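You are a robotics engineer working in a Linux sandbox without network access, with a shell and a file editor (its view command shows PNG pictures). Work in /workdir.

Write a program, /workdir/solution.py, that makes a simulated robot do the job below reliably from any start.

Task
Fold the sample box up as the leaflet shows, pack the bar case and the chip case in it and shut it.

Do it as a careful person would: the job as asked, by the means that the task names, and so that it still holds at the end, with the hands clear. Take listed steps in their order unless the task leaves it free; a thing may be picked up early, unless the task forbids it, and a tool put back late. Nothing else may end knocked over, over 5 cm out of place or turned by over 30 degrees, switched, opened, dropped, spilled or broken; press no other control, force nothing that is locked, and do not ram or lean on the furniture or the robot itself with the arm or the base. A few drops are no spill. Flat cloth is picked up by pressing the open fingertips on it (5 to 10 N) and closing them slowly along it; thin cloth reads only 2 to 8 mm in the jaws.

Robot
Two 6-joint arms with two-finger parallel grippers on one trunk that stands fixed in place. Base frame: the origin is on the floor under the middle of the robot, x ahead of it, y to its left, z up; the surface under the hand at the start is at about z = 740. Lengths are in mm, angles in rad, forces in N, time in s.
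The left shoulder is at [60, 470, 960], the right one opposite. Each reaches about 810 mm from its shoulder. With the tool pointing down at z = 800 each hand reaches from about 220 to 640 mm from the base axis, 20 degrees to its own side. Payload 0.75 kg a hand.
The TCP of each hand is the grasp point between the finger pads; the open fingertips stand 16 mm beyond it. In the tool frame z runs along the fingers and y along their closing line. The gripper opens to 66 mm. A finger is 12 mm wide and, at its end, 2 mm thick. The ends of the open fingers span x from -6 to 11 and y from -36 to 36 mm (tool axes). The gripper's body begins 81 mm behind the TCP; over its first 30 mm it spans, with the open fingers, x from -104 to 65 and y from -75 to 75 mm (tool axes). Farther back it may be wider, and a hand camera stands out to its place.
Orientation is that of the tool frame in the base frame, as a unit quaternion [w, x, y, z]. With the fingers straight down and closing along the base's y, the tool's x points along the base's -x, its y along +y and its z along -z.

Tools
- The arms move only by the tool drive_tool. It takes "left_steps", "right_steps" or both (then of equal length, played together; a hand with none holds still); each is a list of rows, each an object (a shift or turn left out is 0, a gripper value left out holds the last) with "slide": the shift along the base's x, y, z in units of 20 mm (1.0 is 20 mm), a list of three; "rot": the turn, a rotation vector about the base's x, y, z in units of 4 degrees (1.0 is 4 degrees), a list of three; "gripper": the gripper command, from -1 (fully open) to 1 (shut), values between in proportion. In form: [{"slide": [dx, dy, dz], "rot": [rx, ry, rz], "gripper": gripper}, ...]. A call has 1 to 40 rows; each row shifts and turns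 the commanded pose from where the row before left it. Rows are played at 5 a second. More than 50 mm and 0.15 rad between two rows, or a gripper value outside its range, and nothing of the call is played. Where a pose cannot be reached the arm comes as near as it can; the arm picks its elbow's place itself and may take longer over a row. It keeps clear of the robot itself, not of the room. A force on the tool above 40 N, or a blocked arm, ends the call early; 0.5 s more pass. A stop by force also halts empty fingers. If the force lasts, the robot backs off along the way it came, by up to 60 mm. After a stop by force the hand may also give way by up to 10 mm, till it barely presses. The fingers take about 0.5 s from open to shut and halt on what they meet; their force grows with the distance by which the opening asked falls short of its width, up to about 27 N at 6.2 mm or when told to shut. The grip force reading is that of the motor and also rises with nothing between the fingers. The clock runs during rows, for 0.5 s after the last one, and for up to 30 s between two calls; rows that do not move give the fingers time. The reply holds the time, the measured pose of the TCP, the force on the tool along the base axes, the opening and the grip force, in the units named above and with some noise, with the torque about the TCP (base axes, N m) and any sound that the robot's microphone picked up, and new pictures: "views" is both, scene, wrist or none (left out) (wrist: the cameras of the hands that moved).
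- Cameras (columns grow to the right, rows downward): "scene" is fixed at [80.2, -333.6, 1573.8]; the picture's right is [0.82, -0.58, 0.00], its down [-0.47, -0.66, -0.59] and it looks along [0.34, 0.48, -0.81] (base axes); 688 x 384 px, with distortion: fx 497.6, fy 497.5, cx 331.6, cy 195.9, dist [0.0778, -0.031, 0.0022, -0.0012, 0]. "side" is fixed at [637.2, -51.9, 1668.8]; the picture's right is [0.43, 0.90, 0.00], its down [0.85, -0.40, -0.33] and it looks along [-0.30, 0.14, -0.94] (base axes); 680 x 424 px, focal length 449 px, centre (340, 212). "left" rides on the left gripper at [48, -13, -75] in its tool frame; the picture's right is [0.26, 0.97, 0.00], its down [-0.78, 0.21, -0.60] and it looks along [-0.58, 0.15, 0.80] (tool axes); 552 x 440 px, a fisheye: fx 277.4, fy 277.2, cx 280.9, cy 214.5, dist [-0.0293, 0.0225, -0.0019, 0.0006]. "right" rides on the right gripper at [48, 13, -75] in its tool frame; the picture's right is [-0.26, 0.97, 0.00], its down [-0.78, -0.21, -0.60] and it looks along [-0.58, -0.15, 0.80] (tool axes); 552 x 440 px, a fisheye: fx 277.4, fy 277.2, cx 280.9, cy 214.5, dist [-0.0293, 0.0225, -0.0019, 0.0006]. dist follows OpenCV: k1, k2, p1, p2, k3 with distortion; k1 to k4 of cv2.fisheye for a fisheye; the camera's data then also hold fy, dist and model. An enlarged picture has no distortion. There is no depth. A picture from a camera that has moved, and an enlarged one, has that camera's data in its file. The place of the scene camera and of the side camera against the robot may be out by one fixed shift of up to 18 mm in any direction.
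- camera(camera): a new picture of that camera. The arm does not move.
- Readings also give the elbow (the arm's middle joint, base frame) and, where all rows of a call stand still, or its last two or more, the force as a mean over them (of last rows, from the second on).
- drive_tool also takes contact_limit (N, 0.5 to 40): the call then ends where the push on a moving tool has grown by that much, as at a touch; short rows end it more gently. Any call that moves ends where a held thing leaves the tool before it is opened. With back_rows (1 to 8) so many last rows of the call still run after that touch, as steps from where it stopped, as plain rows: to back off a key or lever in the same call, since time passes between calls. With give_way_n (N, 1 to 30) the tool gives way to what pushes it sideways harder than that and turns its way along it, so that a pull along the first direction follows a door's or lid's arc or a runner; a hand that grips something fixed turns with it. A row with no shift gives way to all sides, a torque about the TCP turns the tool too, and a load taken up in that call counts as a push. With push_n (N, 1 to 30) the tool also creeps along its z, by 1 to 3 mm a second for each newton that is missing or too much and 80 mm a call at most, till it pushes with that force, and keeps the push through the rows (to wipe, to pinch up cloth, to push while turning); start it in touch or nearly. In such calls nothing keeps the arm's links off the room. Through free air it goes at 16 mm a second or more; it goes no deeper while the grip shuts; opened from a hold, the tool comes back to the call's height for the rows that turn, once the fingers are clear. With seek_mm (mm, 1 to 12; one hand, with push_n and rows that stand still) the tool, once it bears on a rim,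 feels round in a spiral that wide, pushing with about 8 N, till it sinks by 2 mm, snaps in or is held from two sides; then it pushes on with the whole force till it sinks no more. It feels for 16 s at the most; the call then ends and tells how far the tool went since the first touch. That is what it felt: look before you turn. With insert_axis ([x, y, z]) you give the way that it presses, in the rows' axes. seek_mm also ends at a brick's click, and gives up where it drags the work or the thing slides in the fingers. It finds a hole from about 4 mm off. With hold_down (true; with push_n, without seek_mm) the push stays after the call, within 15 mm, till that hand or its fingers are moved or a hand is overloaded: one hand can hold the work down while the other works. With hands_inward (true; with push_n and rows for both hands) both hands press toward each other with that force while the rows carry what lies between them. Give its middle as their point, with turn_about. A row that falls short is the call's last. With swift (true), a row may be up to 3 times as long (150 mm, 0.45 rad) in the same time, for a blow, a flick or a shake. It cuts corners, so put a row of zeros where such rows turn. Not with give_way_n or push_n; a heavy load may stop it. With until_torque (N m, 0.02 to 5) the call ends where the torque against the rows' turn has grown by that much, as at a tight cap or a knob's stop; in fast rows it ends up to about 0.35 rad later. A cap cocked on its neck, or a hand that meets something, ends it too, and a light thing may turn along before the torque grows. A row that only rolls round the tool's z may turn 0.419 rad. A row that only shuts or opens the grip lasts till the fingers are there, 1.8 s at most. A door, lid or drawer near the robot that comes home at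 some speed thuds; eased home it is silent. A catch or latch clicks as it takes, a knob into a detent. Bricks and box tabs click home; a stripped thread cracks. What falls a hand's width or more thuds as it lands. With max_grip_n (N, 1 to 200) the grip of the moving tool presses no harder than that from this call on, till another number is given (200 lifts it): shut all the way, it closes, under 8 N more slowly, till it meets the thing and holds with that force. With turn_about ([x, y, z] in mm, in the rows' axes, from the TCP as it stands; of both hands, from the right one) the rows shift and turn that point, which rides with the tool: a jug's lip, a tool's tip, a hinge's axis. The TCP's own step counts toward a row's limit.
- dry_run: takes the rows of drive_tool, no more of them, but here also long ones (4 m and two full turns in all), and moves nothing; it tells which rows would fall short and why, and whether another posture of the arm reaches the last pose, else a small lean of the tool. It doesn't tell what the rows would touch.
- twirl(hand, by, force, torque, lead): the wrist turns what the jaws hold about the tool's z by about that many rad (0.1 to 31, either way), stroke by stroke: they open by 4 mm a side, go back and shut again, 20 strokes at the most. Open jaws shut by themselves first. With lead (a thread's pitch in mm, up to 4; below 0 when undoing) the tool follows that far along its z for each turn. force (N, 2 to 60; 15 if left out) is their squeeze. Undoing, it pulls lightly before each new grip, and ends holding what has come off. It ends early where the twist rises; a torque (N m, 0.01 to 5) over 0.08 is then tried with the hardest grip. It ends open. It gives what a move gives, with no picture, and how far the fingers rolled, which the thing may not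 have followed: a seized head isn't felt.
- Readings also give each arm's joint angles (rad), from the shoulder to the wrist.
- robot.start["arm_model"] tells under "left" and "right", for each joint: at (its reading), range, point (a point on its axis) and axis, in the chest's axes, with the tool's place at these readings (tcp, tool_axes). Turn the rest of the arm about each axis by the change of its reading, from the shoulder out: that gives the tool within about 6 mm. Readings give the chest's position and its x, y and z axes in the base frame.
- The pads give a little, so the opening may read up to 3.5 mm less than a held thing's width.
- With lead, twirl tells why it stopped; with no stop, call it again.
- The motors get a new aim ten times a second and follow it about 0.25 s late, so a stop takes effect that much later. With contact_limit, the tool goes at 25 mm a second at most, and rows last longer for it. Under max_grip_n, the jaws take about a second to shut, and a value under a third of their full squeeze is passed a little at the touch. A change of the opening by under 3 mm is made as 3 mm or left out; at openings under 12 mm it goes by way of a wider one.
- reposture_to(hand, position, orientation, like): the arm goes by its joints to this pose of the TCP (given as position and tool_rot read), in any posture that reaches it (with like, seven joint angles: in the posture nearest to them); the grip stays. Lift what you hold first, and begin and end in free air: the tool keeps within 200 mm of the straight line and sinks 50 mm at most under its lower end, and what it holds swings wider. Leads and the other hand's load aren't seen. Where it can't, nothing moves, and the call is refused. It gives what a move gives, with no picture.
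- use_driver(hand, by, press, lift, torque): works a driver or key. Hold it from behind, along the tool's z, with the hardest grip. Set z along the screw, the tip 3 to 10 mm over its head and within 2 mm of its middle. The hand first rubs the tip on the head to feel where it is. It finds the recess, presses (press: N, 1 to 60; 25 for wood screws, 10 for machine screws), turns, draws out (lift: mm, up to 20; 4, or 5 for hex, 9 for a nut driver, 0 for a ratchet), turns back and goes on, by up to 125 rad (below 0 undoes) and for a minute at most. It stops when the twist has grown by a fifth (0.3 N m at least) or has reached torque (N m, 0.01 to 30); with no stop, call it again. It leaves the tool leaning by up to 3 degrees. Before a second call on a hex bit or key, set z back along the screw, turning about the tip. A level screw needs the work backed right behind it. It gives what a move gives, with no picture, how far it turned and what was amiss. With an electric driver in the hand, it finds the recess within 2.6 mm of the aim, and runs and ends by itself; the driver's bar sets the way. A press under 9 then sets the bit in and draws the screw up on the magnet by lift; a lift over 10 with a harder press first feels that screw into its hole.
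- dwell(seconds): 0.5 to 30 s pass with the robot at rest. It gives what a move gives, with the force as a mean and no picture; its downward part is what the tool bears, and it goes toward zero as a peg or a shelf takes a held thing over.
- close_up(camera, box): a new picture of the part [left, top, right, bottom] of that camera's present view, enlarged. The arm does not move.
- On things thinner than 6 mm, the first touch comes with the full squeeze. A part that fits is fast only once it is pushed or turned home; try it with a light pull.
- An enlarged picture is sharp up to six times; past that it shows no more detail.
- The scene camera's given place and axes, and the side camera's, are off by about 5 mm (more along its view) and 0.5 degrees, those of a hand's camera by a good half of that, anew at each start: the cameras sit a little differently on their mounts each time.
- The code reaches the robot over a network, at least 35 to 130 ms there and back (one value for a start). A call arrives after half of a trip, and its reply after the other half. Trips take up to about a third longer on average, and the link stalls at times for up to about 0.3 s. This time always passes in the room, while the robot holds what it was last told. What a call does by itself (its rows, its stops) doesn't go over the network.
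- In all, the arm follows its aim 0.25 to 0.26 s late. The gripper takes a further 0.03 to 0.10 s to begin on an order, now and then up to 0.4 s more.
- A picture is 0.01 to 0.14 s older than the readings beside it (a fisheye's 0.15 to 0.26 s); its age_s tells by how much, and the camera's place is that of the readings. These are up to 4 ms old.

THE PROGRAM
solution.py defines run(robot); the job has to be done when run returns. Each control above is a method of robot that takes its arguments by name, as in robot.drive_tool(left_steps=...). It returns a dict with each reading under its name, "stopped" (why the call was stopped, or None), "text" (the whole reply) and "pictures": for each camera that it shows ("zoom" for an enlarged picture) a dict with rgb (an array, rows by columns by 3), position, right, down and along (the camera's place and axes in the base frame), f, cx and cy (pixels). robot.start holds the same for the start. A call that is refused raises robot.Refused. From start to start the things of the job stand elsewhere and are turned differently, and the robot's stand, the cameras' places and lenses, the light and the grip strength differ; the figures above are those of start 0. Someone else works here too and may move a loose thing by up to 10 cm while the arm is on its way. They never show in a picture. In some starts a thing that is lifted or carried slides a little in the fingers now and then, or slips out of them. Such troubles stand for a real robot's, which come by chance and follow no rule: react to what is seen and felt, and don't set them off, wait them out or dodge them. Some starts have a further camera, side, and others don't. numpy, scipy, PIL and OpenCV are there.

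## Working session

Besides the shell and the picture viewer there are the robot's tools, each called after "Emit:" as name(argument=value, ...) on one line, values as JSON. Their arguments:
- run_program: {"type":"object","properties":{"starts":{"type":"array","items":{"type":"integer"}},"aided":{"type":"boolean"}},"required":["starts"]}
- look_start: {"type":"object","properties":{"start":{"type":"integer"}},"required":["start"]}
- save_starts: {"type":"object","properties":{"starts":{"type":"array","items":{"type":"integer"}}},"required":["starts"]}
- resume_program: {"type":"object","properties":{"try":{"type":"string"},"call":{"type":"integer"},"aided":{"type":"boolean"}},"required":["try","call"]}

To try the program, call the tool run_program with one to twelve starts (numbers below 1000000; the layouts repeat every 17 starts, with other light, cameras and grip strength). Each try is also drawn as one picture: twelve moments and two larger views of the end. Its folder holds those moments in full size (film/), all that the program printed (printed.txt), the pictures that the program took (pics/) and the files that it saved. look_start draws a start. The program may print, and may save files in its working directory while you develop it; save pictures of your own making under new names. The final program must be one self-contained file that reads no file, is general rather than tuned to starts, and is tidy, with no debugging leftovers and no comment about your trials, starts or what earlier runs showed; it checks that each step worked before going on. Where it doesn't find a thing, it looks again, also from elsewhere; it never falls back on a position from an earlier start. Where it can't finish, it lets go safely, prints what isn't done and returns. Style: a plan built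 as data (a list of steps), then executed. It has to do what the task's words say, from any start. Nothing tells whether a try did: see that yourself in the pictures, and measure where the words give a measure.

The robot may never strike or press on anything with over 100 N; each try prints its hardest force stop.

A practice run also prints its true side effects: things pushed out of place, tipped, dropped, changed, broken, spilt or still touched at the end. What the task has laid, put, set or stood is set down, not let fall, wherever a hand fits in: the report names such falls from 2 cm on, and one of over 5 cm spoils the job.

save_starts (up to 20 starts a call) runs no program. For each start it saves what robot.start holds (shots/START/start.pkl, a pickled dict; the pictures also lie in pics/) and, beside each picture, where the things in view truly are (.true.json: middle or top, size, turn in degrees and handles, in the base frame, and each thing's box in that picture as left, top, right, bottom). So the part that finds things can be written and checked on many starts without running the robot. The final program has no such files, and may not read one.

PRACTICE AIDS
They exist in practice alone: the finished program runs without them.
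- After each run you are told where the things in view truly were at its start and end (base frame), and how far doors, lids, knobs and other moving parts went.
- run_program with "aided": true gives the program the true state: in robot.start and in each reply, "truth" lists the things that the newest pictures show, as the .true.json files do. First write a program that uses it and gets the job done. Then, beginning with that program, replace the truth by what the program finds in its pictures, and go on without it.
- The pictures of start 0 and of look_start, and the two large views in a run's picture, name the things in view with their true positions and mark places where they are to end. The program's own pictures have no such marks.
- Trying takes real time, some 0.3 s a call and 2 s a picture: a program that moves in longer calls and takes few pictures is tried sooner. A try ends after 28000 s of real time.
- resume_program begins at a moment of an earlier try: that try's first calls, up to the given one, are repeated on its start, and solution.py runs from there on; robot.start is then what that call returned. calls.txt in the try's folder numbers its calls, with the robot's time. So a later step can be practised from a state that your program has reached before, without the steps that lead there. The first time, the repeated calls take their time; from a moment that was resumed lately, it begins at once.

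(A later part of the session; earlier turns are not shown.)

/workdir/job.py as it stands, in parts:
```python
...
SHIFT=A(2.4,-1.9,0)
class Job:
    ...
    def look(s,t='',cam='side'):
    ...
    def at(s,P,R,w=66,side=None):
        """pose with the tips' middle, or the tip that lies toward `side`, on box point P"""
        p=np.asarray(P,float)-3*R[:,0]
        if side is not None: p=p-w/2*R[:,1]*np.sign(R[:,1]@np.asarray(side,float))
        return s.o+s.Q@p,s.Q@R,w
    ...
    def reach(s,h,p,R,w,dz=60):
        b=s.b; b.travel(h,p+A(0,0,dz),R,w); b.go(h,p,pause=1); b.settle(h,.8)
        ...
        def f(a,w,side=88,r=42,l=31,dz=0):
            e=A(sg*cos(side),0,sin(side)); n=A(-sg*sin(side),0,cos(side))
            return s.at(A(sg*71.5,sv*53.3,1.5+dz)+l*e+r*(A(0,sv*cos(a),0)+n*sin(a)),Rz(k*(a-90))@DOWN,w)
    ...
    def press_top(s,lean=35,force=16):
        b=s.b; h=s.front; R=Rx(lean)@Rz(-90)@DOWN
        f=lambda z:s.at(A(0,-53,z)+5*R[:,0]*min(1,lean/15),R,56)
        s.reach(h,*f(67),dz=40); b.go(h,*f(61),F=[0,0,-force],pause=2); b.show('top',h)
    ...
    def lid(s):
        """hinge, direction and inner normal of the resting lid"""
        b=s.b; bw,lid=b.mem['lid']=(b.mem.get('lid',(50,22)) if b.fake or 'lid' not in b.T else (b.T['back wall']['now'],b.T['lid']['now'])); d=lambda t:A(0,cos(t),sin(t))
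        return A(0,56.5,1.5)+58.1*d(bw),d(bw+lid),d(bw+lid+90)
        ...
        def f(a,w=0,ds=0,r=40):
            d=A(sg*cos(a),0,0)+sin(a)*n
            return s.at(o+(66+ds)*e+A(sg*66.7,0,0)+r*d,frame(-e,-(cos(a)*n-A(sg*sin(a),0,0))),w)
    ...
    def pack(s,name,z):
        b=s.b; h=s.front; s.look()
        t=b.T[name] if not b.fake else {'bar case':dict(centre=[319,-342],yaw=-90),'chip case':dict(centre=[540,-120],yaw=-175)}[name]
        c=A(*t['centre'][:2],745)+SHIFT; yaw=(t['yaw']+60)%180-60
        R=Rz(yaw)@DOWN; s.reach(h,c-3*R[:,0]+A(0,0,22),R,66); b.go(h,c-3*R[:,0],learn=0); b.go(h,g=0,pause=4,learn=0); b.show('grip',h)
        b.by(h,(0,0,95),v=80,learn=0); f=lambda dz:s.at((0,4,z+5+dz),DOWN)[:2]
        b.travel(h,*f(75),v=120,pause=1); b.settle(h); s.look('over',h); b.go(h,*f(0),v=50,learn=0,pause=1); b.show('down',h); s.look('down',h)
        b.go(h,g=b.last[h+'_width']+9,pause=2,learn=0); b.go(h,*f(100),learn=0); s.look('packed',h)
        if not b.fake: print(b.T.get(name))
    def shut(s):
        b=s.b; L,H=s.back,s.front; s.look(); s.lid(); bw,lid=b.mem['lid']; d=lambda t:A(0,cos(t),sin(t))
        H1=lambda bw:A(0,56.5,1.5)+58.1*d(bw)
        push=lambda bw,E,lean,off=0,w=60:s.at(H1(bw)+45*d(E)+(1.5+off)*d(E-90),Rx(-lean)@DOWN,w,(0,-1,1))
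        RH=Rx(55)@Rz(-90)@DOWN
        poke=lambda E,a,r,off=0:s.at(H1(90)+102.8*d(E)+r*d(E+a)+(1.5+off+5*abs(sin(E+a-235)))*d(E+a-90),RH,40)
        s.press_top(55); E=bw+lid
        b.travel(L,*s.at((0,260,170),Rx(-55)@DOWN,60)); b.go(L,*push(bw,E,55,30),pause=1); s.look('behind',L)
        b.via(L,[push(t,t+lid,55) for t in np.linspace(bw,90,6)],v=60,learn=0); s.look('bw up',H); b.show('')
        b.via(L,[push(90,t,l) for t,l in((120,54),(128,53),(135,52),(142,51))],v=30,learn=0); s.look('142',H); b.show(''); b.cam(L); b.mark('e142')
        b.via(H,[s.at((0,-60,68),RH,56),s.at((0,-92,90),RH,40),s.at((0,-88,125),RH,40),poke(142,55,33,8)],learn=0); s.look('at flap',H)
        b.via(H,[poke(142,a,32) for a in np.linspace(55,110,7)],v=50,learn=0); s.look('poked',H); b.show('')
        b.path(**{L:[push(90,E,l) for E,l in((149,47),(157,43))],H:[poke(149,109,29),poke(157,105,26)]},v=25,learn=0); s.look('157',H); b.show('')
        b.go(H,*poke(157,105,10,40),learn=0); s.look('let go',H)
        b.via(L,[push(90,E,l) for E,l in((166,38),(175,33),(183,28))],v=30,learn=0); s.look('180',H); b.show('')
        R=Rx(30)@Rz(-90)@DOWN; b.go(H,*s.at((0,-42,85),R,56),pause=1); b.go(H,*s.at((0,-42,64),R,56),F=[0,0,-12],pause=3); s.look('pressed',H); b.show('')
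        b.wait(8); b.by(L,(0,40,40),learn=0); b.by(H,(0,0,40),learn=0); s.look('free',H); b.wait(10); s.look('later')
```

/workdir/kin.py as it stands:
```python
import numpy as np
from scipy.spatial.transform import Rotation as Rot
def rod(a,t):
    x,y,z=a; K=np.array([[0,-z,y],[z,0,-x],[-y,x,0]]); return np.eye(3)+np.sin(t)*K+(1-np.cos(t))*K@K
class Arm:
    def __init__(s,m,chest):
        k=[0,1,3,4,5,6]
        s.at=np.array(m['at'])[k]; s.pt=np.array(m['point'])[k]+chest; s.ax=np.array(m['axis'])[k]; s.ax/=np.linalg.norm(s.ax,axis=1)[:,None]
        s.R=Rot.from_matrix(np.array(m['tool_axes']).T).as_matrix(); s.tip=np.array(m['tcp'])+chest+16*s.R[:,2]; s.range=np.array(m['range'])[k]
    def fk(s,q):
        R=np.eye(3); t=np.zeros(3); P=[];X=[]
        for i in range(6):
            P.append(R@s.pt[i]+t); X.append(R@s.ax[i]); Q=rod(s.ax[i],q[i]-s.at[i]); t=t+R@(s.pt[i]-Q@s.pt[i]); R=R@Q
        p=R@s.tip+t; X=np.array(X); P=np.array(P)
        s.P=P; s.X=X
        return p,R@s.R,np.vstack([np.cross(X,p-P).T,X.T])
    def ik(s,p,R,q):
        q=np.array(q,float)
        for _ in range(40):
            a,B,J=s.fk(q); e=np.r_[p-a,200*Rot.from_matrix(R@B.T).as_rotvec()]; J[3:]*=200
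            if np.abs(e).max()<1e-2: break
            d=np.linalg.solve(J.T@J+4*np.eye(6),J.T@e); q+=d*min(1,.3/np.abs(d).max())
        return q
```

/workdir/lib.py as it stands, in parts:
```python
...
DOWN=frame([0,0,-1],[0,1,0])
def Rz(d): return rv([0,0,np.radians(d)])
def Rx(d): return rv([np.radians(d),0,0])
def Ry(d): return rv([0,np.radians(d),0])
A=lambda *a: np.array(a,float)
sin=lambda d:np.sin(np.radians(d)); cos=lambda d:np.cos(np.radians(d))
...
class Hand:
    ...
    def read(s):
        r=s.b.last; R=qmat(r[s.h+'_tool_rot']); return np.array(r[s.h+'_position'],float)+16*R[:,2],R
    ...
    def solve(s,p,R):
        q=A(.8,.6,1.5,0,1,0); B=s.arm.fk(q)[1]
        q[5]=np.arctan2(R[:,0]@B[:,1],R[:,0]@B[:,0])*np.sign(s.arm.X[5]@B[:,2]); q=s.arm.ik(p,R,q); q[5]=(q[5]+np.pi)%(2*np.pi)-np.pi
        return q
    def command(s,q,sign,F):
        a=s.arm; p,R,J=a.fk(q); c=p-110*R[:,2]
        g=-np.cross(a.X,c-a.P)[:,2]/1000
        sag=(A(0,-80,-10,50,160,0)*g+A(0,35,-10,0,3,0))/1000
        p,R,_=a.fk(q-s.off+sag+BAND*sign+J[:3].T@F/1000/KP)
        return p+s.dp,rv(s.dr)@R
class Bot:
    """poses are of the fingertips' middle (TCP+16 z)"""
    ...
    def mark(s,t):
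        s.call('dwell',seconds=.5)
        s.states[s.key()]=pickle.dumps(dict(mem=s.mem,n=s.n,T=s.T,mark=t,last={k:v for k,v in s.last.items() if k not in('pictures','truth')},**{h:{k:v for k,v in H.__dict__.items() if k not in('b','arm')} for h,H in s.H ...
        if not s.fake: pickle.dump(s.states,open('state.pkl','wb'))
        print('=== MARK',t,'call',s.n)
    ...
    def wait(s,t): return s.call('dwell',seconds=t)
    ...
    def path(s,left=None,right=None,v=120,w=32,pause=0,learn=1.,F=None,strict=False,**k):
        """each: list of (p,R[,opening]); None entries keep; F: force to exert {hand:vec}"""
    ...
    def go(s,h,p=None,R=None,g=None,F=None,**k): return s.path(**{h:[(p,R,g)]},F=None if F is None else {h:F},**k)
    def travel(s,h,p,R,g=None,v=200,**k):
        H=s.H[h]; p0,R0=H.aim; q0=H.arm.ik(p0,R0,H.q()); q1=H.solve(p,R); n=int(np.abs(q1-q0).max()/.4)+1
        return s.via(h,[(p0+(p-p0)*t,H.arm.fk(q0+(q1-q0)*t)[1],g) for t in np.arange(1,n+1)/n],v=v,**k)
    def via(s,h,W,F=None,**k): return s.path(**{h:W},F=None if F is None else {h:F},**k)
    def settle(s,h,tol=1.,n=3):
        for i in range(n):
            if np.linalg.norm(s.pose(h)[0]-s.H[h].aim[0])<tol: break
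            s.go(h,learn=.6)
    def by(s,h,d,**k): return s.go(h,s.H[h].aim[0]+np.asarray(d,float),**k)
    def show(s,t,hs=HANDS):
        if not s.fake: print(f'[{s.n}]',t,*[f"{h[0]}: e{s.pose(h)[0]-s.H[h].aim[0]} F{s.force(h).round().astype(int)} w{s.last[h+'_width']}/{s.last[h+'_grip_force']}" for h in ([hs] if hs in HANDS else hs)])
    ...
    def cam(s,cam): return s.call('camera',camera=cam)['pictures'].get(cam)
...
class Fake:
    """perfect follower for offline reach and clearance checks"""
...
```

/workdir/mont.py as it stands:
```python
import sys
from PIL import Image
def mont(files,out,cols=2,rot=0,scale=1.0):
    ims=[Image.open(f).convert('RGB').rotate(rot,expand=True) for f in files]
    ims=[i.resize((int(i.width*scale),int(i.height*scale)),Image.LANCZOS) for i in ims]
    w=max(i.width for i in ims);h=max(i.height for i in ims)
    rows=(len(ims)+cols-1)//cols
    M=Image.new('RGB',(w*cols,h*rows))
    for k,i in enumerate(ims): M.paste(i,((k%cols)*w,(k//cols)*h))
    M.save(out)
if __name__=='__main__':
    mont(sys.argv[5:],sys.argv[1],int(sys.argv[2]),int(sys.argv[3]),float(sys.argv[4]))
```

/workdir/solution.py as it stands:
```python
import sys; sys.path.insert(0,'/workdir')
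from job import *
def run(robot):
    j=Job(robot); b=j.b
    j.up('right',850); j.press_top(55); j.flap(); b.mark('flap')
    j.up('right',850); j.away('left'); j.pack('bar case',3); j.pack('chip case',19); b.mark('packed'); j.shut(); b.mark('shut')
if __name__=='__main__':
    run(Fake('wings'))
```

```bash
cd /workdir && python3 - <<'E'
s=open('job.py').read()
old=s[s.index("        c=A(*t['centre'][:2],745)+SHIFT; yaw=(t['yaw']+60)%180-60\n        R=Rz(yaw)"):s.index("        b.go(h,g=b.last[h+'_width']+9")]
new='''        c=A(*t['centre'][:2],746)+SHIFT; lean=Ry(-20)@DOWN
        R=max((Rz(t['yaw']+k)@lean for k in(0,180)),key=lambda R:b.H[h].margin(c,R))
        s.reach(h,c-3*R[:,0]+A(0,0,22),R,66); b.go(h,c-3*R[:,0],learn=0); b.go(h,g=0,pause=4,learn=0); b.show('grip',h)
        b.by(h,(0,0,95),v=80,learn=0); f=lambda dz:s.at((0,4,z+6+dz),lean)[:2]
        b.travel(h,*f(75),v=120,pause=1); b.settle(h); s.look('over',h); b.go(h,*f(0),v=50,learn=0,pause=1); b.show('down',h); s.look('down',h)
'''
s=s.replace(old,new).replace("b.cam(L); b.mark('e142')","s.look('',L); b.mark('e142')")
open('job.py','w').write(s)
s=open('lib.py').read()
s=s.replace("    def command(s,q,sign,F):","""    def margin(s,p,R):
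        q=s.solve(p,R); a=s.arm
        return min((590-np.linalg.norm(p-216*R[:,2]-a.pt[1]))/100,abs(q[4])-.3,(q-a.range[:,0]).min()*2,(a.range[:,1]-q).min()*2)
    def command(s,q,sign,F):""")
open('lib.py','w').write(s)
E
python3 solution.py; python3 -c "
from lib import *
b=Bot(Fake()); print(b.H['right'].arm.range, b.H['right'].arm.pt)"
```

```text
resumed from /workdir/runs/041_start13/state.pkl 282
=== MARK flap call 296
=== MARK packed call 318
=== MARK e142 call 326
=== MARK shut call 338
[[-3.1  3.1]
 [-1.8  1.2]
 [ 0.   3.1]
 [-3.1  3.1]
 [-1.8  2.2]
 [-3.1  3.1]] [[  60.  -470.   911.9]
 [  60.  -470.   960. ]
 [ 134.1 -379.  1242.4]
 [ 259.8 -224.5 1224.1]
 [ 322.6 -147.3 1215. ]
 [ 321.8 -148.2 1110.2]]
```

Emit:
resume_program(try="runs/041_start13", call=282, aided=true)

```text
start 13: the program ran to its end; ended at 676 s after 93 calls; force stops 0; side effects: sample box flap is still touched; picture: runs/042_start13/film.png
truly, at the start (base frame, mm): sample box middle [324.0, 120.0, 741.0], turned -2.0 degrees; bar case middle [367.0, -175.0, 748.0], turned -153.0 degrees; sample box inside top [324.0, 122.0, 743.0], turned -2.0 degrees; chip case middle [540.0, -120.0, 748.0], turned -175.0 degrees; sample box inner wall middle [320.0, -30.0, 741.0], turned to -0.0 degrees (shut 90.0, open 0.0); sample box wall top middle [321.0, 2.0, 741.0], turned to -0.0 degrees (shut 90.0, open 0.0); sample box front wall middle [322.0, 35.0, 741.0], turned to -0.0 degrees (shut 90.0, open 0.0); sample box left side middle [224.0, 123.0, 741.0], turned to -0.0 degrees (shut 90.0, open 0.0); sample box left front ear middle [221.0, 41.0, 741.0], turned to -0.0 degrees (shut 90.0, open 0.0); sample box right front ear middle [422.0, 35.0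, 741.0], turned to -0.0 degrees (shut 90.0, open 0.0); sample box left back ear middle [226.0, 206.0, 741.0], turned to 0.0 degrees (shut 90.0, open 0.0); sample box back wall middle [327.0, 206.0, 741.0], turned to -0.0 degrees (shut 90.0, open 0.0); sample box right side middle [425.0, 117.0, 741.0], turned to -0.0 degrees (shut 90.0, open 0.0); sample box right back ear middle [427.0, 200.0, 741.0], turned to 0.0 degrees (shut 90.0, open 0.0); sample box left lid wing middle [243.0, 292.0, 741.0], turned to 0.0 degrees (shut 90.0, open 0.0); sample box lid middle [330.0, 286.0, 741.0], turned to -0.0 degrees (shut 90.0, open 0.0)
truly, at the end (base frame, mm): sample box middle [364.0, 15.0, 741.0], turned -4.0 degrees; bar case middle [363.0, 19.0, 751.0], turned -4.0 degrees; chip case middle [363.0, 18.0, 767.0], turned 175.0 degrees; sample box lid flap middle [360.0, -41.0, 845.0], turned to 25.2 degrees (shut 90.0, open 0.0); sample box wall top middle [360.0, -39.0, 800.0], turned to 85.5 degrees (shut 90.0, open 0.0); sample box lid middle [365.0, 30.0, 822.0], turned to 68.7 degrees (shut 90.0, open 0.0); sample box back wall middle [368.0, 73.0, 771.0], turned to 85.2 degrees (shut 90.0, open 0.0); sample box left back ear middle [326.0, 71.0, 771.0], turned to 89.3 degrees (shut 90.0, open 0.0); sample box front wall middle [360.0, -42.0, 771.0], turned to 89.5 degrees (shut 90.0, open 0.0); sample box right lid wing middle [428.0, 14.0, 805.0], turned to 98.0 degrees (shut 90.0, open 0.0); sample box left lid wing middle [300.0, 23.0, 805.0], turned to 97.8 degrees (shut 90.0, open 0.0); sample box right side middle [436.0, 9.0, 771.0], turned to 89.1 degrees (shut 90.0, open 0.0); sample box left side middle [292.0, 20.0, 771.0], turned to 89.1 degrees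 (shut 90.0, open 0.0); leaflet middle [699.0, 185.0, 873.0], turned -84.0 degrees
truly, parts that move: sample box inner wall turns from 90 (shut) to 0 (open) degrees: -0 at the start, -0 to 102.6 on the way, 93.8 at the end; sample box wall top turns from 90 (shut) to 0 (open) degrees: -0 at the start, -0 to 85.5 on the way, 85.5 at the end; sample box front wall turns from 90 (shut) to 0 (open) degrees: -0 at the start, -0 to 90.2 on the way, 89.5 at the end; sample box left side turns from 90 (shut) to 0 (open) degrees: -0 at the start, -0 to 89.1 on the way, 89.1 at the end; sample box left front ear turns from 90 (shut) to 0 (open) degrees: -0 at the start, -0 to 89.8 on the way, 89.8 at the end; sample box right front ear turns from 90 (shut) to 0 (open) degrees: -0 at the start, -0 to -0 on the way, -0 at the end; sample box left back ear turns from 90 (shut) to 0 (open) degrees: 0 at the start, 0 to 90 on the way, 89.3 at the end; sample box back wall turns from 90 (shut) to 0 (open) degrees: -0 at the start, -0 to 90.4 on the way, 85.2 at the end
w=102 lbe=81 lfe=90 llw=98 ls=89 lid=28 lf=49 rbe=83 rs=89 wt=77
     packed [362.0, 22.0, 741.0] -5.0 0 bw=26 fw=90 iw=102 lbe=81 lfe=90 llw=98 ls=89 lf=49 rbe=83 rlw=98 rs=89 wt=77
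{'name': 'chip case', 'centre': [361.0, 24.0, 767.0], 'size': [80.0, 52.0, 16.0], 'yaw': 175.0, 'tilt': 0, 'foot_top_z': [759.0, 775.0]}
=== MARK packed call 341
      [362.0, 22.0, 741.0] -5.0 0 bw=26 fw=90 iw=102 lbe=81 lfe=90 llw=98 ls=89 lf=49 rbe=83 rlw=98 rs=89 wt=77
[346] top r: e[-0.2 -1.9  1. ] F[ 2  5 19] w55.9/0.7
     behind [362.0, 22.0, 743.0] -5.0 1 bw=27 fw=90 iw=102 lbe=82 lfe=90 llw=98 ls=89 lid=28 lf=49 rlw=98 rs=89 wt=77
     bw up [362.0, 22.0, 743.0] -5.0 2 bw=82 fw=90 iw=102 lbe=89 llw=98 ls=89 lid=42 lf=49 rbe=89 rlw=98 rs=89 wt=77
[351]  l: e[ 2.6 -0.2  0.6] F[-6  6  3] w59.8/0.1 r: e[-0.  -3.3  0.8] F[ 1  2 21] w55.9/0.0
     142 [362.0, 22.0, 743.0] -5.0 2 bw=87 fw=90 iw=102 lbe=89 llw=98 ls=89 lid=54 lf=49 rbe=89 rlw=98 rs=89 wt=77
[353]  l: e[ 2.8 -1.1  3.3] F[-6  5  4] w60.1/0.2 r: e[-0.  -3.4  0.9] F[ 2  3 21] w55.9/0.3
      [362.0, 22.0, 743.0] -5.0 2 bw=87 fw=90 iw=102 lbe=89 llw=98 ls=89 lid=54 lf=49 rbe=89 rlw=98 rs=89 wt=77
=== MARK e142 call 355
     at flap [363.0, 18.0, 741.0] -4.0 0 bw=88 fw=90 iw=102 lbe=89 llw=98 ls=89 lid=51 lf=53 rbe=89 rlw=98 rs=89 wt=77
     poked [364.0, 18.0, 741.0] -4.0 0 bw=84 fw=90 iw=102 lbe=89 llw=98 ls=89 lid=58 lf=99 rbe=89 rlw=98 rs=89 wt=77
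[359]  l: e[ 3.1 -1.7  2.2] F[-4  5  5] w59.8/0.8 r: e[-0.6 -0.   0.6] F[-6 -9  4] w39.8/0.1
     157 [364.0, 18.0, 741.0] -4.0 0 bw=88 fw=90 iw=102 lbe=90 llw=98 ls=89 lid=65 lf=101 rbe=90 rlw=98 rs=89 wt=77
[361]  l: e[ 3.5 -1.   4.2] F[-3  6 -4] w59.8/1.0 r: e[-1.8 -0.8  0.5] F[1 0 4] w39.8/0.0
     let go [364.0, 15.0, 741.0] -4.0 0 bw=87 fw=90 iw=102 lbe=89 llw=98 ls=89 lid=65 lf=96 rbe=89 rlw=98 rs=89 wt=77
     180 [364.0, 15.0, 741.0] -4.0 0 bw=90 fw=90 iw=102 lbe=90 llw=98 ls=89 lid=82 lf=50 rbe=90 rlw=98 rs=89 wt=77
[365]  l: e[ 2.2 -2.5  8.1] F[-7  6  5] w60.1/0.6 r: e[-1.9  0.8  1.8] F[ 4  5 -6] w39.8/0.1
     pressed [364.0, 15.0, 741.0] -4.0 0 bw=90 fw=90 iw=94 lbe=90 llw=98 ls=89 lid=88 lf=7 rbe=90 rlw=98 rs=89 wt=85
[368]  l: e[ 1.2 -2.   4.2] F[-4  4  2] w59.8/0.0 r: e[-4.5  0.3  3.4] F[-3 -2 11] w55.9/0.0
     free [364.0, 15.0, 741.0] -4.0 0 bw=86 fw=90 iw=94 lbe=89 llw=98 ls=89 lid=71 lf=25 rbe=89 rlw=98 rs=89 wt=86
     later [364.0, 15.0, 741.0] -4.0 0 bw=85 fw=90 lbe=89 llw=98 ls=89 lid=69 lf=25 rbe=89 rlw=98 rs=89 wt=86
=== MARK shut call 375
```

```bash
cd /workdir; head -24 runs/042_start13/printed.txt | cut -c1-150; ls runs/042_start13/pics/*.png | tail -14 | tr '\n' ' '
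```

```text
resumed from /workdir/runs/041_start13/state.pkl 282
[287] top r: e[ 0.4 -0.7  1.6] F[ 2  0 13] w56.1/0.5
      [362.0, 27.0, 741.0] -5.0 0 bw=36 fw=90 iw=102 lbe=84 lfe=90 llw=98 ls=89 lid=26 rbe=84 rs=89 wt=77
[291] grip l: e[-0.9 -0.1 -0.3] F[-9  3  0] w1.8/32.2
     flap bent [363.0, 27.0, 741.0] -6.0 0 bw=24 fw=90 iw=102 lbe=83 llw=98 ls=89 lid=30 lf=86 rbe=84 rlw=98 rs=89 wt=77
[293]  l: e[-0.4 -4.4 -0.3] F[-10  12   1] w2.0/32.5 r: e[ 0.5 -1.   1.6] F[ 0  1 14] w56.1/1.1
     flap done [363.0, 27.0, 741.0] -6.0 0 bw=31 fw=90 iw=102 lbe=83 lfe=90 ls=89 lid=30 lf=50 rbe=84 rlw=98 rs=89 wt=77
=== MARK flap call 300
      [363.0, 27.0, 741.0] -6.0 0 bw=31 fw=90 iw=102 lbe=83 lfe=90 llw=98 ls=89 lid=29 lf=50 rbe=83 rs=89 wt=77
[311] grip r: e[1.2 0.1 0. ] F[-6 -5  6] w48.8/33.0
     over [363.0, 27.0, 741.0] -6.0 0 bw=31 fw=90 iw=102 lbe=83 lfe=90 llw=98 ls=89 lid=29 rbe=83 rlw=98 rs=89 wt=77
[318] down r: e[-0.6 -0.9  4.6] F[1 2 9] w48.8/32.9
     down [363.0, 27.0, 741.0] -6.0 0 bw=31 fw=90 iw=102 lbe=83 lfe=90 llw=98 ls=89 lid=29 lf=50 rbe=83 rs=89 wt=77
     packed [362.0, 23.0, 741.0] -5.0 0 bw=25 fw=90 iw=102 lbe=81 lfe=90 llw=98 ls=89 lf=49 rbe=83 rlw=98 rs=89 wt=77
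{'name': 'bar case', 'centre': [362.0, 26.0, 751.0], 'size': [95.0, 50.0, 16.0], 'yaw': -5.0, 'tilt': 0, 'foot_top_z': [743.0, 759.0]}
      [362.0, 23.0, 741.0] -5.0 0 bw=25 fw=90 iw=102 lbe=81 lfe=90 llw=98 ls=89 lf=49 rbe=83 rlw=98 rs=89 wt=77
[329] grip r: e[-0.5  1.5  1.6] F[-10  -8   2] w50.8/33.3
     over [362.0, 23.0, 741.0] -5.0 0 bw=25 fw=90 iw=102 lbe=81 lfe=90 llw=98 ls=89 lf=49 rbe=83 rlw=98 rs=89 wt=77
[336] down r: e[-0.2 -2.7  1.2] F[0 3 8] w50.8/33.3
     down [362.0, 23.0, 741.0] -5.0 0 bw=25 fw=90 iw=102 lbe=81 lfe=90 llw=98 ls=89 lid=28 lf=49 rbe=83 rs=89 wt=77
     packed [362.0, 22.0, 741.0] -5.0 0 bw=26 fw=90 iw=102 lbe=81 lfe=90 llw=98 ls=89 lf=49 rbe=83 rlw=98 rs=89 wt=77
{'name': 'chip case', 'centre': [361.0, 24.0, 767.0], 'size': [80.0, 52.0, 16.0], 'yaw': 175.0, 'tilt': 0, 'foot_top_z': [759.0, 775.0]}
=== MARK packed call 341
      [362.0, 22.0, 741.0] -5.0 0 bw=26 fw=90 iw=102 lbe=81 lfe=90 llw=98 ls=89 lf=49 rbe=83 rlw=98 rs=89 wt=77
runs/042_start13/pics/393_right.png runs/042_start13/pics/395_side.png runs/042_start13/pics/403_left.png runs/042_start13/pics/405_right.png runs/042_start13/pics/407_right.png runs/042_start13/pics/408_left.png runs/042_start13/pics/411_right.png runs/042_start13/pics/413_right.png runs/042_start13/pics/415_right.png runs/042_start13/pics/417_right.png runs/042_start13/pics/419_right.png runs/042_start13/pics/422_right.png runs/042_start13/pics/426_right.png runs/042_start13/pics/429_side.png 
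```

```bash
cd /workdir && P=runs/042_start13/pics; python3 mont.py a.png 3 0 .8 $P/407_right.png $P/408_left.png $P/411_right.png $P/413_right.png $P/415_right.png $P/417_right.png
```

```text
(no output)
```

View /workdir/a.png

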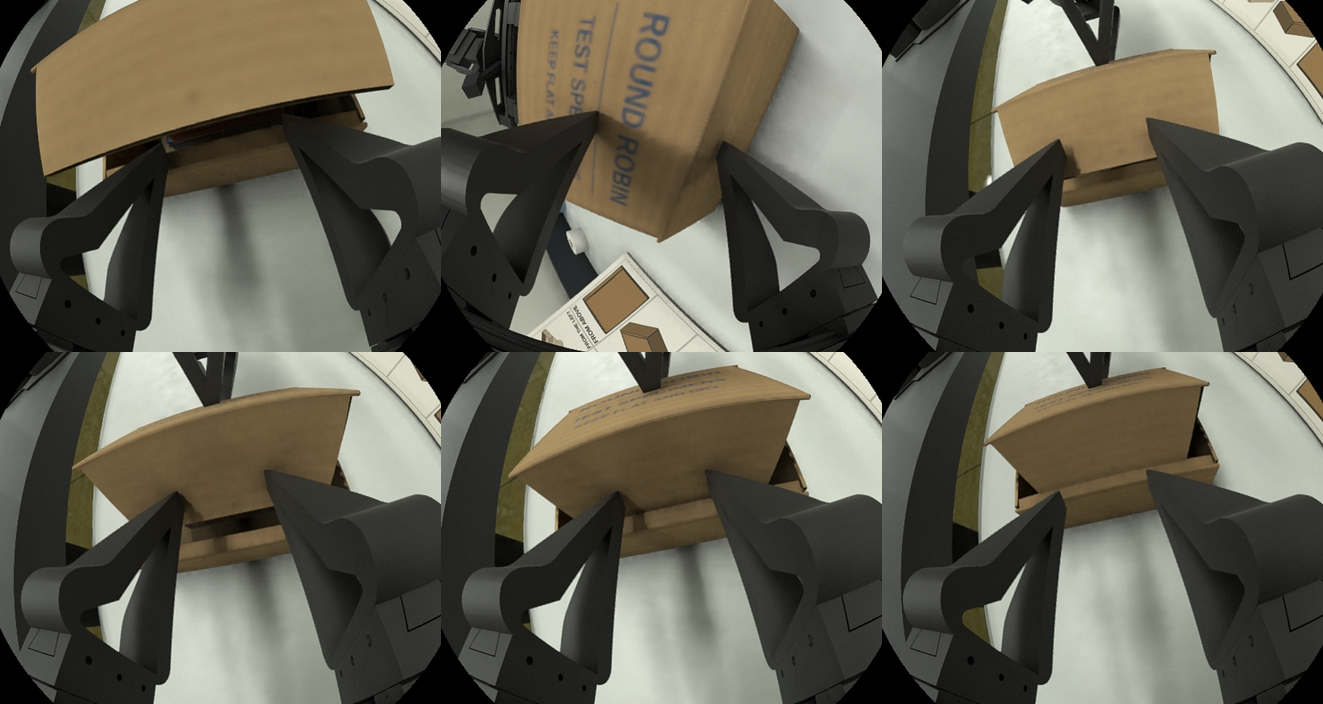

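```bash
cd /workdir && python3 - <<'E'
s=open('job.py').read()
old=s[s.index("    def shut(s):"):]
new='''    def shut(s,part=0):
        b=s.b; L,H=s.back,s.front; d=lambda t:A(0,cos(t),sin(t))
        H1=lambda bw:A(0,56.5,1.5)+58.1*d(bw)
        push=lambda bw,E,lean,off=0,w=60:s.at(H1(bw)+45*d(E)+(1.5+off)*d(E-90),Rx(-lean)@DOWN,w,(0,-1,1))
        RH=Rx(55)@Rz(-90)@DOWN
        poke=lambda E,a,r,off=0:s.at(H1(90)+102.8*d(E)+r*d(E+a)+(1.5+off+5*abs(sin(E+a-235)))*d(E+a-90),RH,40)
        if not part:
            s.look(); s.lid(); bw,lid=b.mem['lid']; s.press_top(55); E=bw+lid
            b.travel(L,*s.at((0,260,170),Rx(-55)@DOWN,60)); b.go(L,*push(bw,E,55,30),pause=1); s.look('behind',L)
            b.via(L,[push(t,t+lid,55) for t in np.linspace(bw,90,6)],v=60,learn=0); s.look('bw up',H); b.show('')
            b.via(L,[push(90,t,l) for t,l in((120,54),(128,53),(135,52),(142,51))],v=30,learn=0); s.look('142',H); b.show(''); s.look('',L); b.mark('e142')
        b.via(H,[s.at((0,-60,68),RH,56),s.at((0,-92,90),RH,40),s.at((0,-88,125),RH,40),poke(142,55,33,8)],learn=0); s.look('at flap',H)
        b.via(H,[poke(142,a,32) for a in np.linspace(55,124,7)],v=50,learn=0); s.look('poked',H); b.show('')
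        b.path(**{L:[push(90,E,l) for E,l in((151,46),(161,41))],H:[poke(151,122,27),poke(161,118,19)]},v=25,learn=0); s.look('161',H); b.show('')
        b.go(H,*poke(161,105,8,40),learn=0); s.look('let go',H)
        b.via(L,[push(90,E,l) for E,l in((168,37),(175,33),(183,28))],v=30,learn=0); s.look('180',H); b.show('')
        R=Rx(30)@Rz(-90)@DOWN; b.go(H,*s.at((0,-40,85),R,56),pause=1); b.go(H,*s.at((0,-40,64),R,56),F=[0,0,-12],pause=3); s.look('pressed',H); b.show('')
        b.wait(8); b.by(L,(0,40,40),learn=0); b.by(H,(0,0,40),learn=0); s.look('free',H); b.wait(20); s.look('later')
'''
s=s.replace(old,new).replace("s.at(A(0,-53,z)+5*R[:,0]*min(1,lean/15),R,56)","s.at(A(0,-53+lean/11,z)+5*R[:,0]*min(1,lean/15),R,56)")
open('job.py','w').write(s)
E
cat > solution.py <<'E'
import sys; sys.path.insert(0,'/workdir')
from job import *
def run(robot):
    j=Job(robot); b=j.b
    j.shut(); b.mark('shut')
if __name__=='__main__':
    run(Fake('packed'))
E
python3 solution.py
```

```text
resumed from /workdir/runs/042_start13/state.pkl 341
=== MARK e142 call 349
=== MARK shut call 361
```

Emit:
resume_program(try="runs/042_start13", call=341, aided=true)

```text
start 13: the program ran to its end; ended at 636 s after 11 calls; force stops 1, the hardest at 40 N; side effects: sample box roll is still touched; picture: runs/043_start13/film.png
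truly, at the start (base frame, mm): sample box middle [324.0, 120.0, 741.0], turned -2.0 degrees; bar case middle [367.0, -175.0, 748.0], turned -153.0 degrees; sample box inside top [324.0, 122.0, 743.0], turned -2.0 degrees; chip case middle [540.0, -120.0, 748.0], turned -175.0 degrees; sample box inner wall middle [320.0, -30.0, 741.0], turned to -0.0 degrees (shut 90.0, open 0.0); sample box wall top middle [321.0, 2.0, 741.0], turned to -0.0 degrees (shut 90.0, open 0.0); sample box front wall middle [322.0, 35.0, 741.0], turned to -0.0 degrees (shut 90.0, open 0.0); sample box left side middle [224.0, 123.0, 741.0], turned to -0.0 degrees (shut 90.0, open 0.0); sample box left front ear middle [221.0, 41.0, 741.0], turned to -0.0 degrees (shut 90.0, open 0.0); sample box right front ear middle [422.0, 35.0, 741.0], turned to -0.0 degrees (shut 90.0, open 0.0); sample box left back ear middle [226.0, 206.0, 741.0], turned to 0.0 degrees (shut 90.0, open 0.0); sample box back wall middle [327.0, 206.0, 741.0], turned to -0.0 degrees (shut 90.0, open 0.0); sample box right side middle [425.0, 117.0, 741.0], turned to -0.0 degrees (shut 90.0, open 0.0); sample box right back ear middle [427.0, 200.0, 741.0], turned to 0.0 degrees (shut 90.0, open 0.0); sample box left lid wing middle [243.0, 292.0, 741.0], turned to 0.0 degrees (shut 90.0, open 0.0); sample box lid middle [330.0, 286.0, 741.0], turned to -0.0 degrees (shut 90.0, open 0.0)
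truly, at the end (base frame, mm): sample box middle [362.0, 20.0, 741.0], turned -5.0 degrees; bar case middle [362.0, 24.0, 751.0], turned -6.0 degrees; sample box inside top [363.0, 22.0, 743.0], turned -5.0 degrees; chip case middle [362.0, 22.0, 767.0], turned 174.0 degrees; sample box wall top middle [358.0, -33.0, 799.0], turned to 91.1 degrees (shut 90.0, open 0.0); sample box front wall middle [357.0, -36.0, 771.0], turned to 89.5 degrees (shut 90.0, open 0.0); sample box inner wall middle [358.0, -29.0, 771.0], turned to 88.2 degrees (shut 90.0, open 0.0); sample box lid middle [376.0, 171.0, 790.0], turned to 25.9 degrees (shut 90.0, open 0.0); sample box lid flap middle [380.0, 210.0, 848.0], turned to 49.2 degrees (shut 90.0, open 0.0); sample box left lid wing middle [311.0, 166.0, 807.0], turned to 97.9 degrees (shut 90.0, open 0.0); sample box left side middle [291.0, 27.0, 771.0], turned to 89.3 degrees (shut 90.0, open 0.0); sample box right lid wing middle [439.0, 155.0, 807.0], turned to 98.0 degrees (shut 90.0, open 0.0); sample box right side middle [434.0, 14.0, 771.0], turned to 89.3 degrees (shut 90.0, open 0.0); sample box back wall middle [370.0, 105.0, 749.0], turned to 15.1 degrees (shut 90.0, open 0.0); sample box right back ear middle [410.0, 73.0, 771.0], turned to 83.3 degrees (shut 90.0, open 0.0); sample box left back ear middle [325.0, 83.0, 771.0], turned to 78.3 degrees (shut 90.0, open 0.0)
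truly, parts that move: sample box inner wall turns from 90 (shut) to 0 (open) degrees: -0 at the start, -0 to 102.4 on the way, 88.2 at the end; sample box wall top turns from 90 (shut) to 0 (open) degrees: -0 at the start, -0 to 91.1 on the way, 91.1 at the end; sample box front wall turns from 90 (shut) to 0 (open) degrees: -0 at the start, -0 to 90.2 on the way, 89.5 at the end; sample box left side turns from 90 (shut) to 0 (open) degrees: -0 at the start, -0 to 89.3 on the way, 89.3 at the end; sample box left front ear turns from 90 (shut) to 0 (open) degrees: -0 at the start, -0 to -0 on the way, -0 at the end; sample box right front ear turns from 90 (shut) to 0 (open) degrees: -0 at the start, -0 to -0 on the way, -0 at the end; sample box left back ear turns from 90 (shut) to 0 (open) degrees: 0 at the start, 0 to 84.5 on the way, 78.3 at the end; sample box back wall turns from 90 (shut) to 0 (open) degrees: -0 at the start, -0 to 35.8 on the way, 15.1 at the end
resumed from /workdir/runs/042_start13/state.pkl 341
      [362.0, 23.0, 741.0] -5.0 0 bw=17 fw=90 iw=102 lbe=78 llw=98 ls=89 lid=26 lf=49 rbe=83 rlw=98 rs=89 wt=77
[348] top r: e[-1.9 -1.  -0.1] F[ 4  6 20] w55.9/0.1
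CLEAR [350] hands 228 slab 143 table -10
STOP stopped in row 9 (left hand): the force on the tool passed its limit at 40 N (the readings are from after the 
     stop [362.0, 20.0, 741.0] -5.0 0 bw=15 fw=90 iw=88 lbe=78 llw=98 ls=89 lid=26 lf=49 rbe=83 rlw=98 rs=89 wt=91
```

```bash
cd /workdir && python3 - <<'E'
s=open('job.py').read()
old=s[s.index("            s.look(); s.lid(); bw,lid=b.mem['lid']; s.press_top(55); E=bw+lid"):s.index("            b.via(L,[push(90,t,l) for t,l in((120,54)")]
new='''            s.look(); s.press_top(55); low=lambda v,z:s.at((0,v,z),Rx(-55)@DOWN,60,(0,-1,1))
            b.travel(L,*low(270,150)); b.go(L,*low(250,64),pause=1); s.look('behind',L)
            b.via(L,[low(150,64)]+[push(t,t+24,55) for t in np.linspace(45,90,6)],v=60,learn=0); s.look('bw up',H); b.show('')
'''
s=s.replace(old,new)
open('job.py','w').write(s)
E
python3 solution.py
```

```text
resumed from /workdir/runs/042_start13/state.pkl 341
=== MARK e142 call 349
=== MARK shut call 361
```

Emit:
resume_program(try="runs/042_start13", call=341, aided=true)

```text
start 13: the program ran to its end; ended at 690 s after 34 calls; force stops 0; side effects: none; picture: runs/044_start13/film.png
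truly, at the start (base frame, mm): sample box middle [324.0, 120.0, 741.0], turned -2.0 degrees; bar case middle [367.0, -175.0, 748.0], turned -153.0 degrees; sample box inside top [324.0, 122.0, 743.0], turned -2.0 degrees; chip case middle [540.0, -120.0, 748.0], turned -175.0 degrees; sample box inner wall middle [320.0, -30.0, 741.0], turned to -0.0 degrees (shut 90.0, open 0.0); sample box wall top middle [321.0, 2.0, 741.0], turned to -0.0 degrees (shut 90.0, open 0.0); sample box front wall middle [322.0, 35.0, 741.0], turned to -0.0 degrees (shut 90.0, open 0.0); sample box left side middle [224.0, 123.0, 741.0], turned to -0.0 degrees (shut 90.0, open 0.0); sample box left front ear middle [221.0, 41.0, 741.0], turned to -0.0 degrees (shut 90.0, open 0.0); sample box right front ear middle [422.0, 35.0, 741.0], turned to -0.0 degrees (shut 90.0, open 0.0); sample box left back ear middle [226.0, 206.0, 741.0], turned to 0.0 degrees (shut 90.0, open 0.0); sample box back wall middle [327.0, 206.0, 741.0], turned to -0.0 degrees (shut 90.0, open 0.0); sample box right side middle [425.0, 117.0, 741.0], turned to -0.0 degrees (shut 90.0, open 0.0); sample box right back ear middle [427.0, 200.0, 741.0], turned to 0.0 degrees (shut 90.0, open 0.0); sample box left lid wing middle [243.0, 292.0, 741.0], turned to 0.0 degrees (shut 90.0, open 0.0); sample box lid middle [330.0, 286.0, 741.0], turned to -0.0 degrees (shut 90.0, open 0.0)
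truly, at the end (base frame, mm): sample box middle [349.0, -121.0, 741.0], turned -14.0 degrees; bar case middle [347.0, -125.0, 751.0], turned -14.0 degrees; sample box inside top [349.0, -120.0, 743.0], turned -14.0 degrees; chip case middle [347.0, -124.0, 767.0], turned 166.0 degrees; sample box lid middle [376.0, -11.0, 828.0], turned to 39.1 degrees (shut 90.0, open 0.0); sample box wall top middle [336.0, -173.0, 799.0], turned to 93.1 degrees (shut 90.0, open 0.0); sample box lid flap middle [375.0, -14.0, 898.0], turned to 49.0 degrees (shut 90.0, open 0.0); sample box inner wall middle [337.0, -169.0, 770.0], turned to 86.2 degrees (shut 90.0, open 0.0); sample box front wall middle [335.0, -176.0, 771.0], turned to 89.5 degrees (shut 90.0, open 0.0); sample box left lid wing middle [309.0, -14.0, 835.0], turned to 97.8 degrees (shut 90.0, open 0.0); sample box right lid wing middle [433.0, -45.0, 835.0], turned to 99.1 degrees (shut 90.0, open 0.0); sample box back wall middle [368.0, -44.0, 760.0], turned to 38.4 degrees (shut 90.0, open 0.0); sample box right side middle [418.0, -138.0, 771.0], turned to 89.7 degrees (shut 90.0, open 0.0); sample box left side middle [279.0, -104.0, 771.0], turned to 89.7 degrees (shut 90.0, open 0.0); sample box left back ear middle [321.0, -57.0, 771.0], turned to 85.8 degrees (shut 90.0, open 0.0); sample box right back ear middle [403.0, -77.0, 771.0], turned to 85.8 degrees (shut 90.0, open 0.0)
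truly, parts that move: sample box inner wall turns from 90 (shut) to 0 (open) degrees: -0 at the start, -0 to 102 on the way, 86.2 at the end; sample box wall top turns from 90 (shut) to 0 (open) degrees: -0 at the start, -0 to 93.1 on the way, 93.1 at the end; sample box front wall turns from 90 (shut) to 0 (open) degrees: -0 at the start, -0 to 90.6 on the way, 89.5 at the end; sample box left side turns from 90 (shut) to 0 (open) degrees: -0 at the start, -0 to 89.7 on the way, 89.7 at the end; sample box left front ear turns from 90 (shut) to 0 (open) degrees: -0 at the start, -0 to 90.8 on the way, 90.8 at the end; sample box right front ear turns from 90 (shut) to 0 (open) degrees: -0 at the start, -0 to 89.6 on the way, 89.6 at the end; sample box left back ear turns from 90 (shut) to 0 (open) degrees: 0 at the start, 0 to 124.3 on the way, 85.8 at the end; sample box back wall turns from 90 (shut) to 0 (open) degrees: -0 at the start, -0 to 77.2 on the way, 38.4 at the end
resumed from /workdir/runs/042_start13/state.pkl 341
      [362.0, 23.0, 741.0] -5.0 0 bw=17 fw=90 iw=102 lbe=78 lfe=90 llw=98 ls=89 lf=49 rbe=83 rfe=90 rs=89 wt=77
[346] top r: e[-0.4 -0.4  0.4] F[ 1  4 16] w55.9/0.1
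     behind [362.0, 23.0, 742.0] -5.0 0 bw=17 fw=90 iw=95 lbe=78 lfe=90 llw=98 ls=89 lid=26 lf=49 rbe=83 rs=89 wt=85
     bw up [364.0, 20.0, 743.0] -6.0 2 bw=68 fw=90 iw=89 lbe=112 llw=98 ls=89 lid=56 lf=49 rbe=112 rlw=98 rs=89 wt=90
[351]  l: e[6.1 3.8 4. ] F[-9 14  9] w59.8/0.2 r: e[ 0.3 -2.9 -0.9] F[-1 -1 18] w56.1/1.1
     142 [372.0, 9.0, 741.0] -15.0 0 bw=70 fw=91 iw=88 lbe=123 llw=99 ls=90 lid=55 lf=49 rbe=123 rlw=99 rs=90 wt=92
[353]  l: e[19.2 10.6 13.4] F[-7 24 17] w59.8/0.1 r: e[ 2.8 -5.3 -2.2] F[-2 -7 19] w56.1/1.1
      [372.0, 9.0, 741.0] -15.0 0 bw=71 fw=90 iw=87 lbe=124 llw=99 ls=90 lid=55 lf=49 rbe=124 rlw=99 rs=90 wt=92
=== MARK e142 call 355
     at flap [367.0, 2.0, 741.0] -15.0 0 bw=77 fw=90 iw=86 lbe=89 llw=98 ls=90 lid=53 lf=49 rbe=118 rlw=99 rs=90 wt=93
     poked [367.0, 2.0, 741.0] -15.0 0 bw=77 fw=90 iw=86 lbe=89 llw=98 ls=90 lid=53 lf=49 rbe=115 rlw=99 rs=90 wt=93
[359]  l: e[ 8.4 -0.8  6.7] F[-1  3  5] w60.1/0.4 r: e[-2.2  0.5  0. ] F[-4 -6  3] w39.6/0.0
     161 [364.0, -40.0, 741.0] -14.0 0 bw=71 fw=90 iw=86 lbe=88 llw=98 ls=90 lid=54 lf=49 rbe=88 rlw=99 rs=90 wt=93
[361]  l: e[ 6.4 -1.4 11.9] F[-3  6  3] w60.1/0.9 r: e[-3.6 -0.3  0.2] F[2 2 4] w39.6/0.0
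     let go [364.0, -41.0, 741.0] -14.0 0 bw=71 fw=90 iw=86 lbe=88 llw=98 ls=90 lid=54 lf=49 rbe=88 rlw=99 rs=90 wt=93
     180 [349.0, -120.0, 741.0] -14.0 0 bw=51 fw=90 iw=86 lbe=87 llw=98 ls=90 lid=48 lf=49 rbe=87 rlw=99 rs=90 wt=93
[365]  l: e[ 2.2 -0.1  4.1] F[-9  9  2] w59.8/0.0 r: e[-4.6  0.2  1.4] F[ 4  4 -6] w39.6/0.1
     pressed [349.0, -120.0, 741.0] -14.0 0 bw=51 fw=90 iw=86 lbe=87 llw=98 ls=90 lid=48 lf=49 rbe=87 rlw=99 rs=90 wt=93
[368]  l: e[ 2.4 -0.2  3.5] F[-2  5  2] w59.8/0.1 r: e[-6.8 -2.3 -3.1] F[-1  1  5] w55.7/0.0
     free [349.0, -121.0, 741.0] -14.0 0 bw=38 fw=90 iw=86 lbe=86 llw=98 ls=90 lid=39 lf=49 rbe=86 rlw=99 rs=90 wt=93
     later [349.0, -121.0, 741.0] -14.0 0 bw=38 fw=90 iw=86 lbe=86 llw=98 ls=90 lid=39 lf=49 rbe=86 rlw=99 rs=90 wt=93
=== MARK shut call 375
```

```bash
cd /workdir; rm runs/044_start13/state.pkl; sed -i 's/j.shut()/j.shut(1)/; s/Fake(.packed.)/Fake("e142")/' solution.py; python3 solution.py
```

```text
resumed from /workdir/runs/042_start13/state.pkl 355
=== MARK shut call 367
```

Emit:
resume_program(try="runs/042_start13", call=355, aided=true)

```text
start 13: the program ran to its end; ended at 640 s after 0 calls; force stops 1, the hardest at 41 N; side effects: sample box front is still touched; sample box lid is still touched; picture: runs/045_start13/film.png
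truly, at the start (base frame, mm): sample box middle [324.0, 120.0, 741.0], turned -2.0 degrees; bar case middle [367.0, -175.0, 748.0], turned -153.0 degrees; sample box inside top [324.0, 122.0, 743.0], turned -2.0 degrees; chip case middle [540.0, -120.0, 748.0], turned -175.0 degrees; sample box inner wall middle [320.0, -30.0, 741.0], turned to -0.0 degrees (shut 90.0, open 0.0); sample box wall top middle [321.0, 2.0, 741.0], turned to -0.0 degrees (shut 90.0, open 0.0); sample box front wall middle [322.0, 35.0, 741.0], turned to -0.0 degrees (shut 90.0, open 0.0); sample box left side middle [224.0, 123.0, 741.0], turned to -0.0 degrees (shut 90.0, open 0.0); sample box left front ear middle [221.0, 41.0, 741.0], turned to -0.0 degrees (shut 90.0, open 0.0); sample box right front ear middle [422.0, 35.0, 741.0], turned to -0.0 degrees (shut 90.0, open 0.0); sample box left back ear middle [226.0, 206.0, 741.0], turned to 0.0 degrees (shut 90.0, open 0.0); sample box back wall middle [327.0, 206.0, 741.0], turned to -0.0 degrees (shut 90.0, open 0.0); sample box right side middle [425.0, 117.0, 741.0], turned to -0.0 degrees (shut 90.0, open 0.0); sample box right back ear middle [427.0, 200.0, 741.0], turned to 0.0 degrees (shut 90.0, open 0.0); sample box left lid wing middle [243.0, 292.0, 741.0], turned to 0.0 degrees (shut 90.0, open 0.0); sample box lid middle [330.0, 286.0, 741.0], turned to -0.0 degrees (shut 90.0, open 0.0)
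truly, at the end (base frame, mm): sample box middle [366.0, 19.0, 741.0], turned -6.0 degrees; bar case middle [363.0, 11.0, 751.0], turned -6.0 degrees; sample box inside top [366.0, 21.0, 743.0], turned -6.0 degrees; chip case middle [363.0, 9.0, 767.0], turned 174.0 degrees; sample box wall top middle [360.0, -33.0, 800.0], turned to 77.2 degrees (shut 90.0, open 0.0); sample box lid middle [374.0, 92.0, 815.0], turned to 93.6 degrees (shut 90.0, open 0.0); sample box front wall middle [360.0, -37.0, 771.0], turned to 90.4 degrees (shut 90.0, open 0.0); sample box inner wall middle [360.0, -30.0, 772.0], turned to 101.9 degrees (shut 90.0, open 0.0); sample box lid flap middle [368.0, 37.0, 857.0], turned to 49.8 degrees (shut 90.0, open 0.0); sample box right front ear middle [403.0, -38.0, 771.0], turned to 90.4 degrees (shut 90.0, open 0.0); sample box right lid wing middle [428.0, 71.0, 807.0], turned to 123.1 degrees (shut 90.0, open 0.0); sample box left lid wing middle [316.0, 83.0, 807.0], turned to 122.4 degrees (shut 90.0, open 0.0); sample box right back ear middle [418.0, 50.0, 771.0], turned to 125.4 degrees (shut 90.0, open 0.0); sample box back wall middle [374.0, 100.0, 758.0], turned to 33.9 degrees (shut 90.0, open 0.0); sample box left back ear middle [321.0, 60.0, 771.0], turned to 126.4 degrees (shut 90.0, open 0.0); sample box right side middle [438.0, 12.0, 771.0], turned to 88.7 degrees (shut 90.0, open 0.0)
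truly, parts that move: sample box inner wall turns from 90 (shut) to 0 (open) degrees: -0 at the start, -0 to 102 on the way, 101.9 at the end; sample box wall top turns from 90 (shut) to 0 (open) degrees: -0 at the start, -0 to 77.2 on the way, 77.2 at the end; sample box front wall turns from 90 (shut) to 0 (open) degrees: -0 at the start, -0 to 90.4 on the way, 90.4 at the end; sample box left side turns from 90 (shut) to 0 (open) degrees: -0 at the start, -0 to 88.7 on the way, 88.7 at the end; sample box left front ear turns from 90 (shut) to 0 (open) degrees: -0 at the start, -0 to 90.7 on the way, 90.7 at the end; sample box right front ear turns from 90 (shut) to 0 (open) degrees: -0 at the start, -0 to 90.6 on the way, 90.4 at the end; sample box left back ear turns from 90 (shut) to 0 (open) degrees: 0 at the start, 0 to 126.4 on the way, 126.4 at the end; sample box back wall turns from 90 (shut) to 0 (open) degrees: -0 at the start, -0 to 34.5 on the way, 33.9 at the end
NO STATE (394.4, 90.4, 855.8, 359.4, -51.1, 809.5, 0.569, 0.513, 0.0, 1.888, 1.463, 0.78, -0.621) 640.0
```

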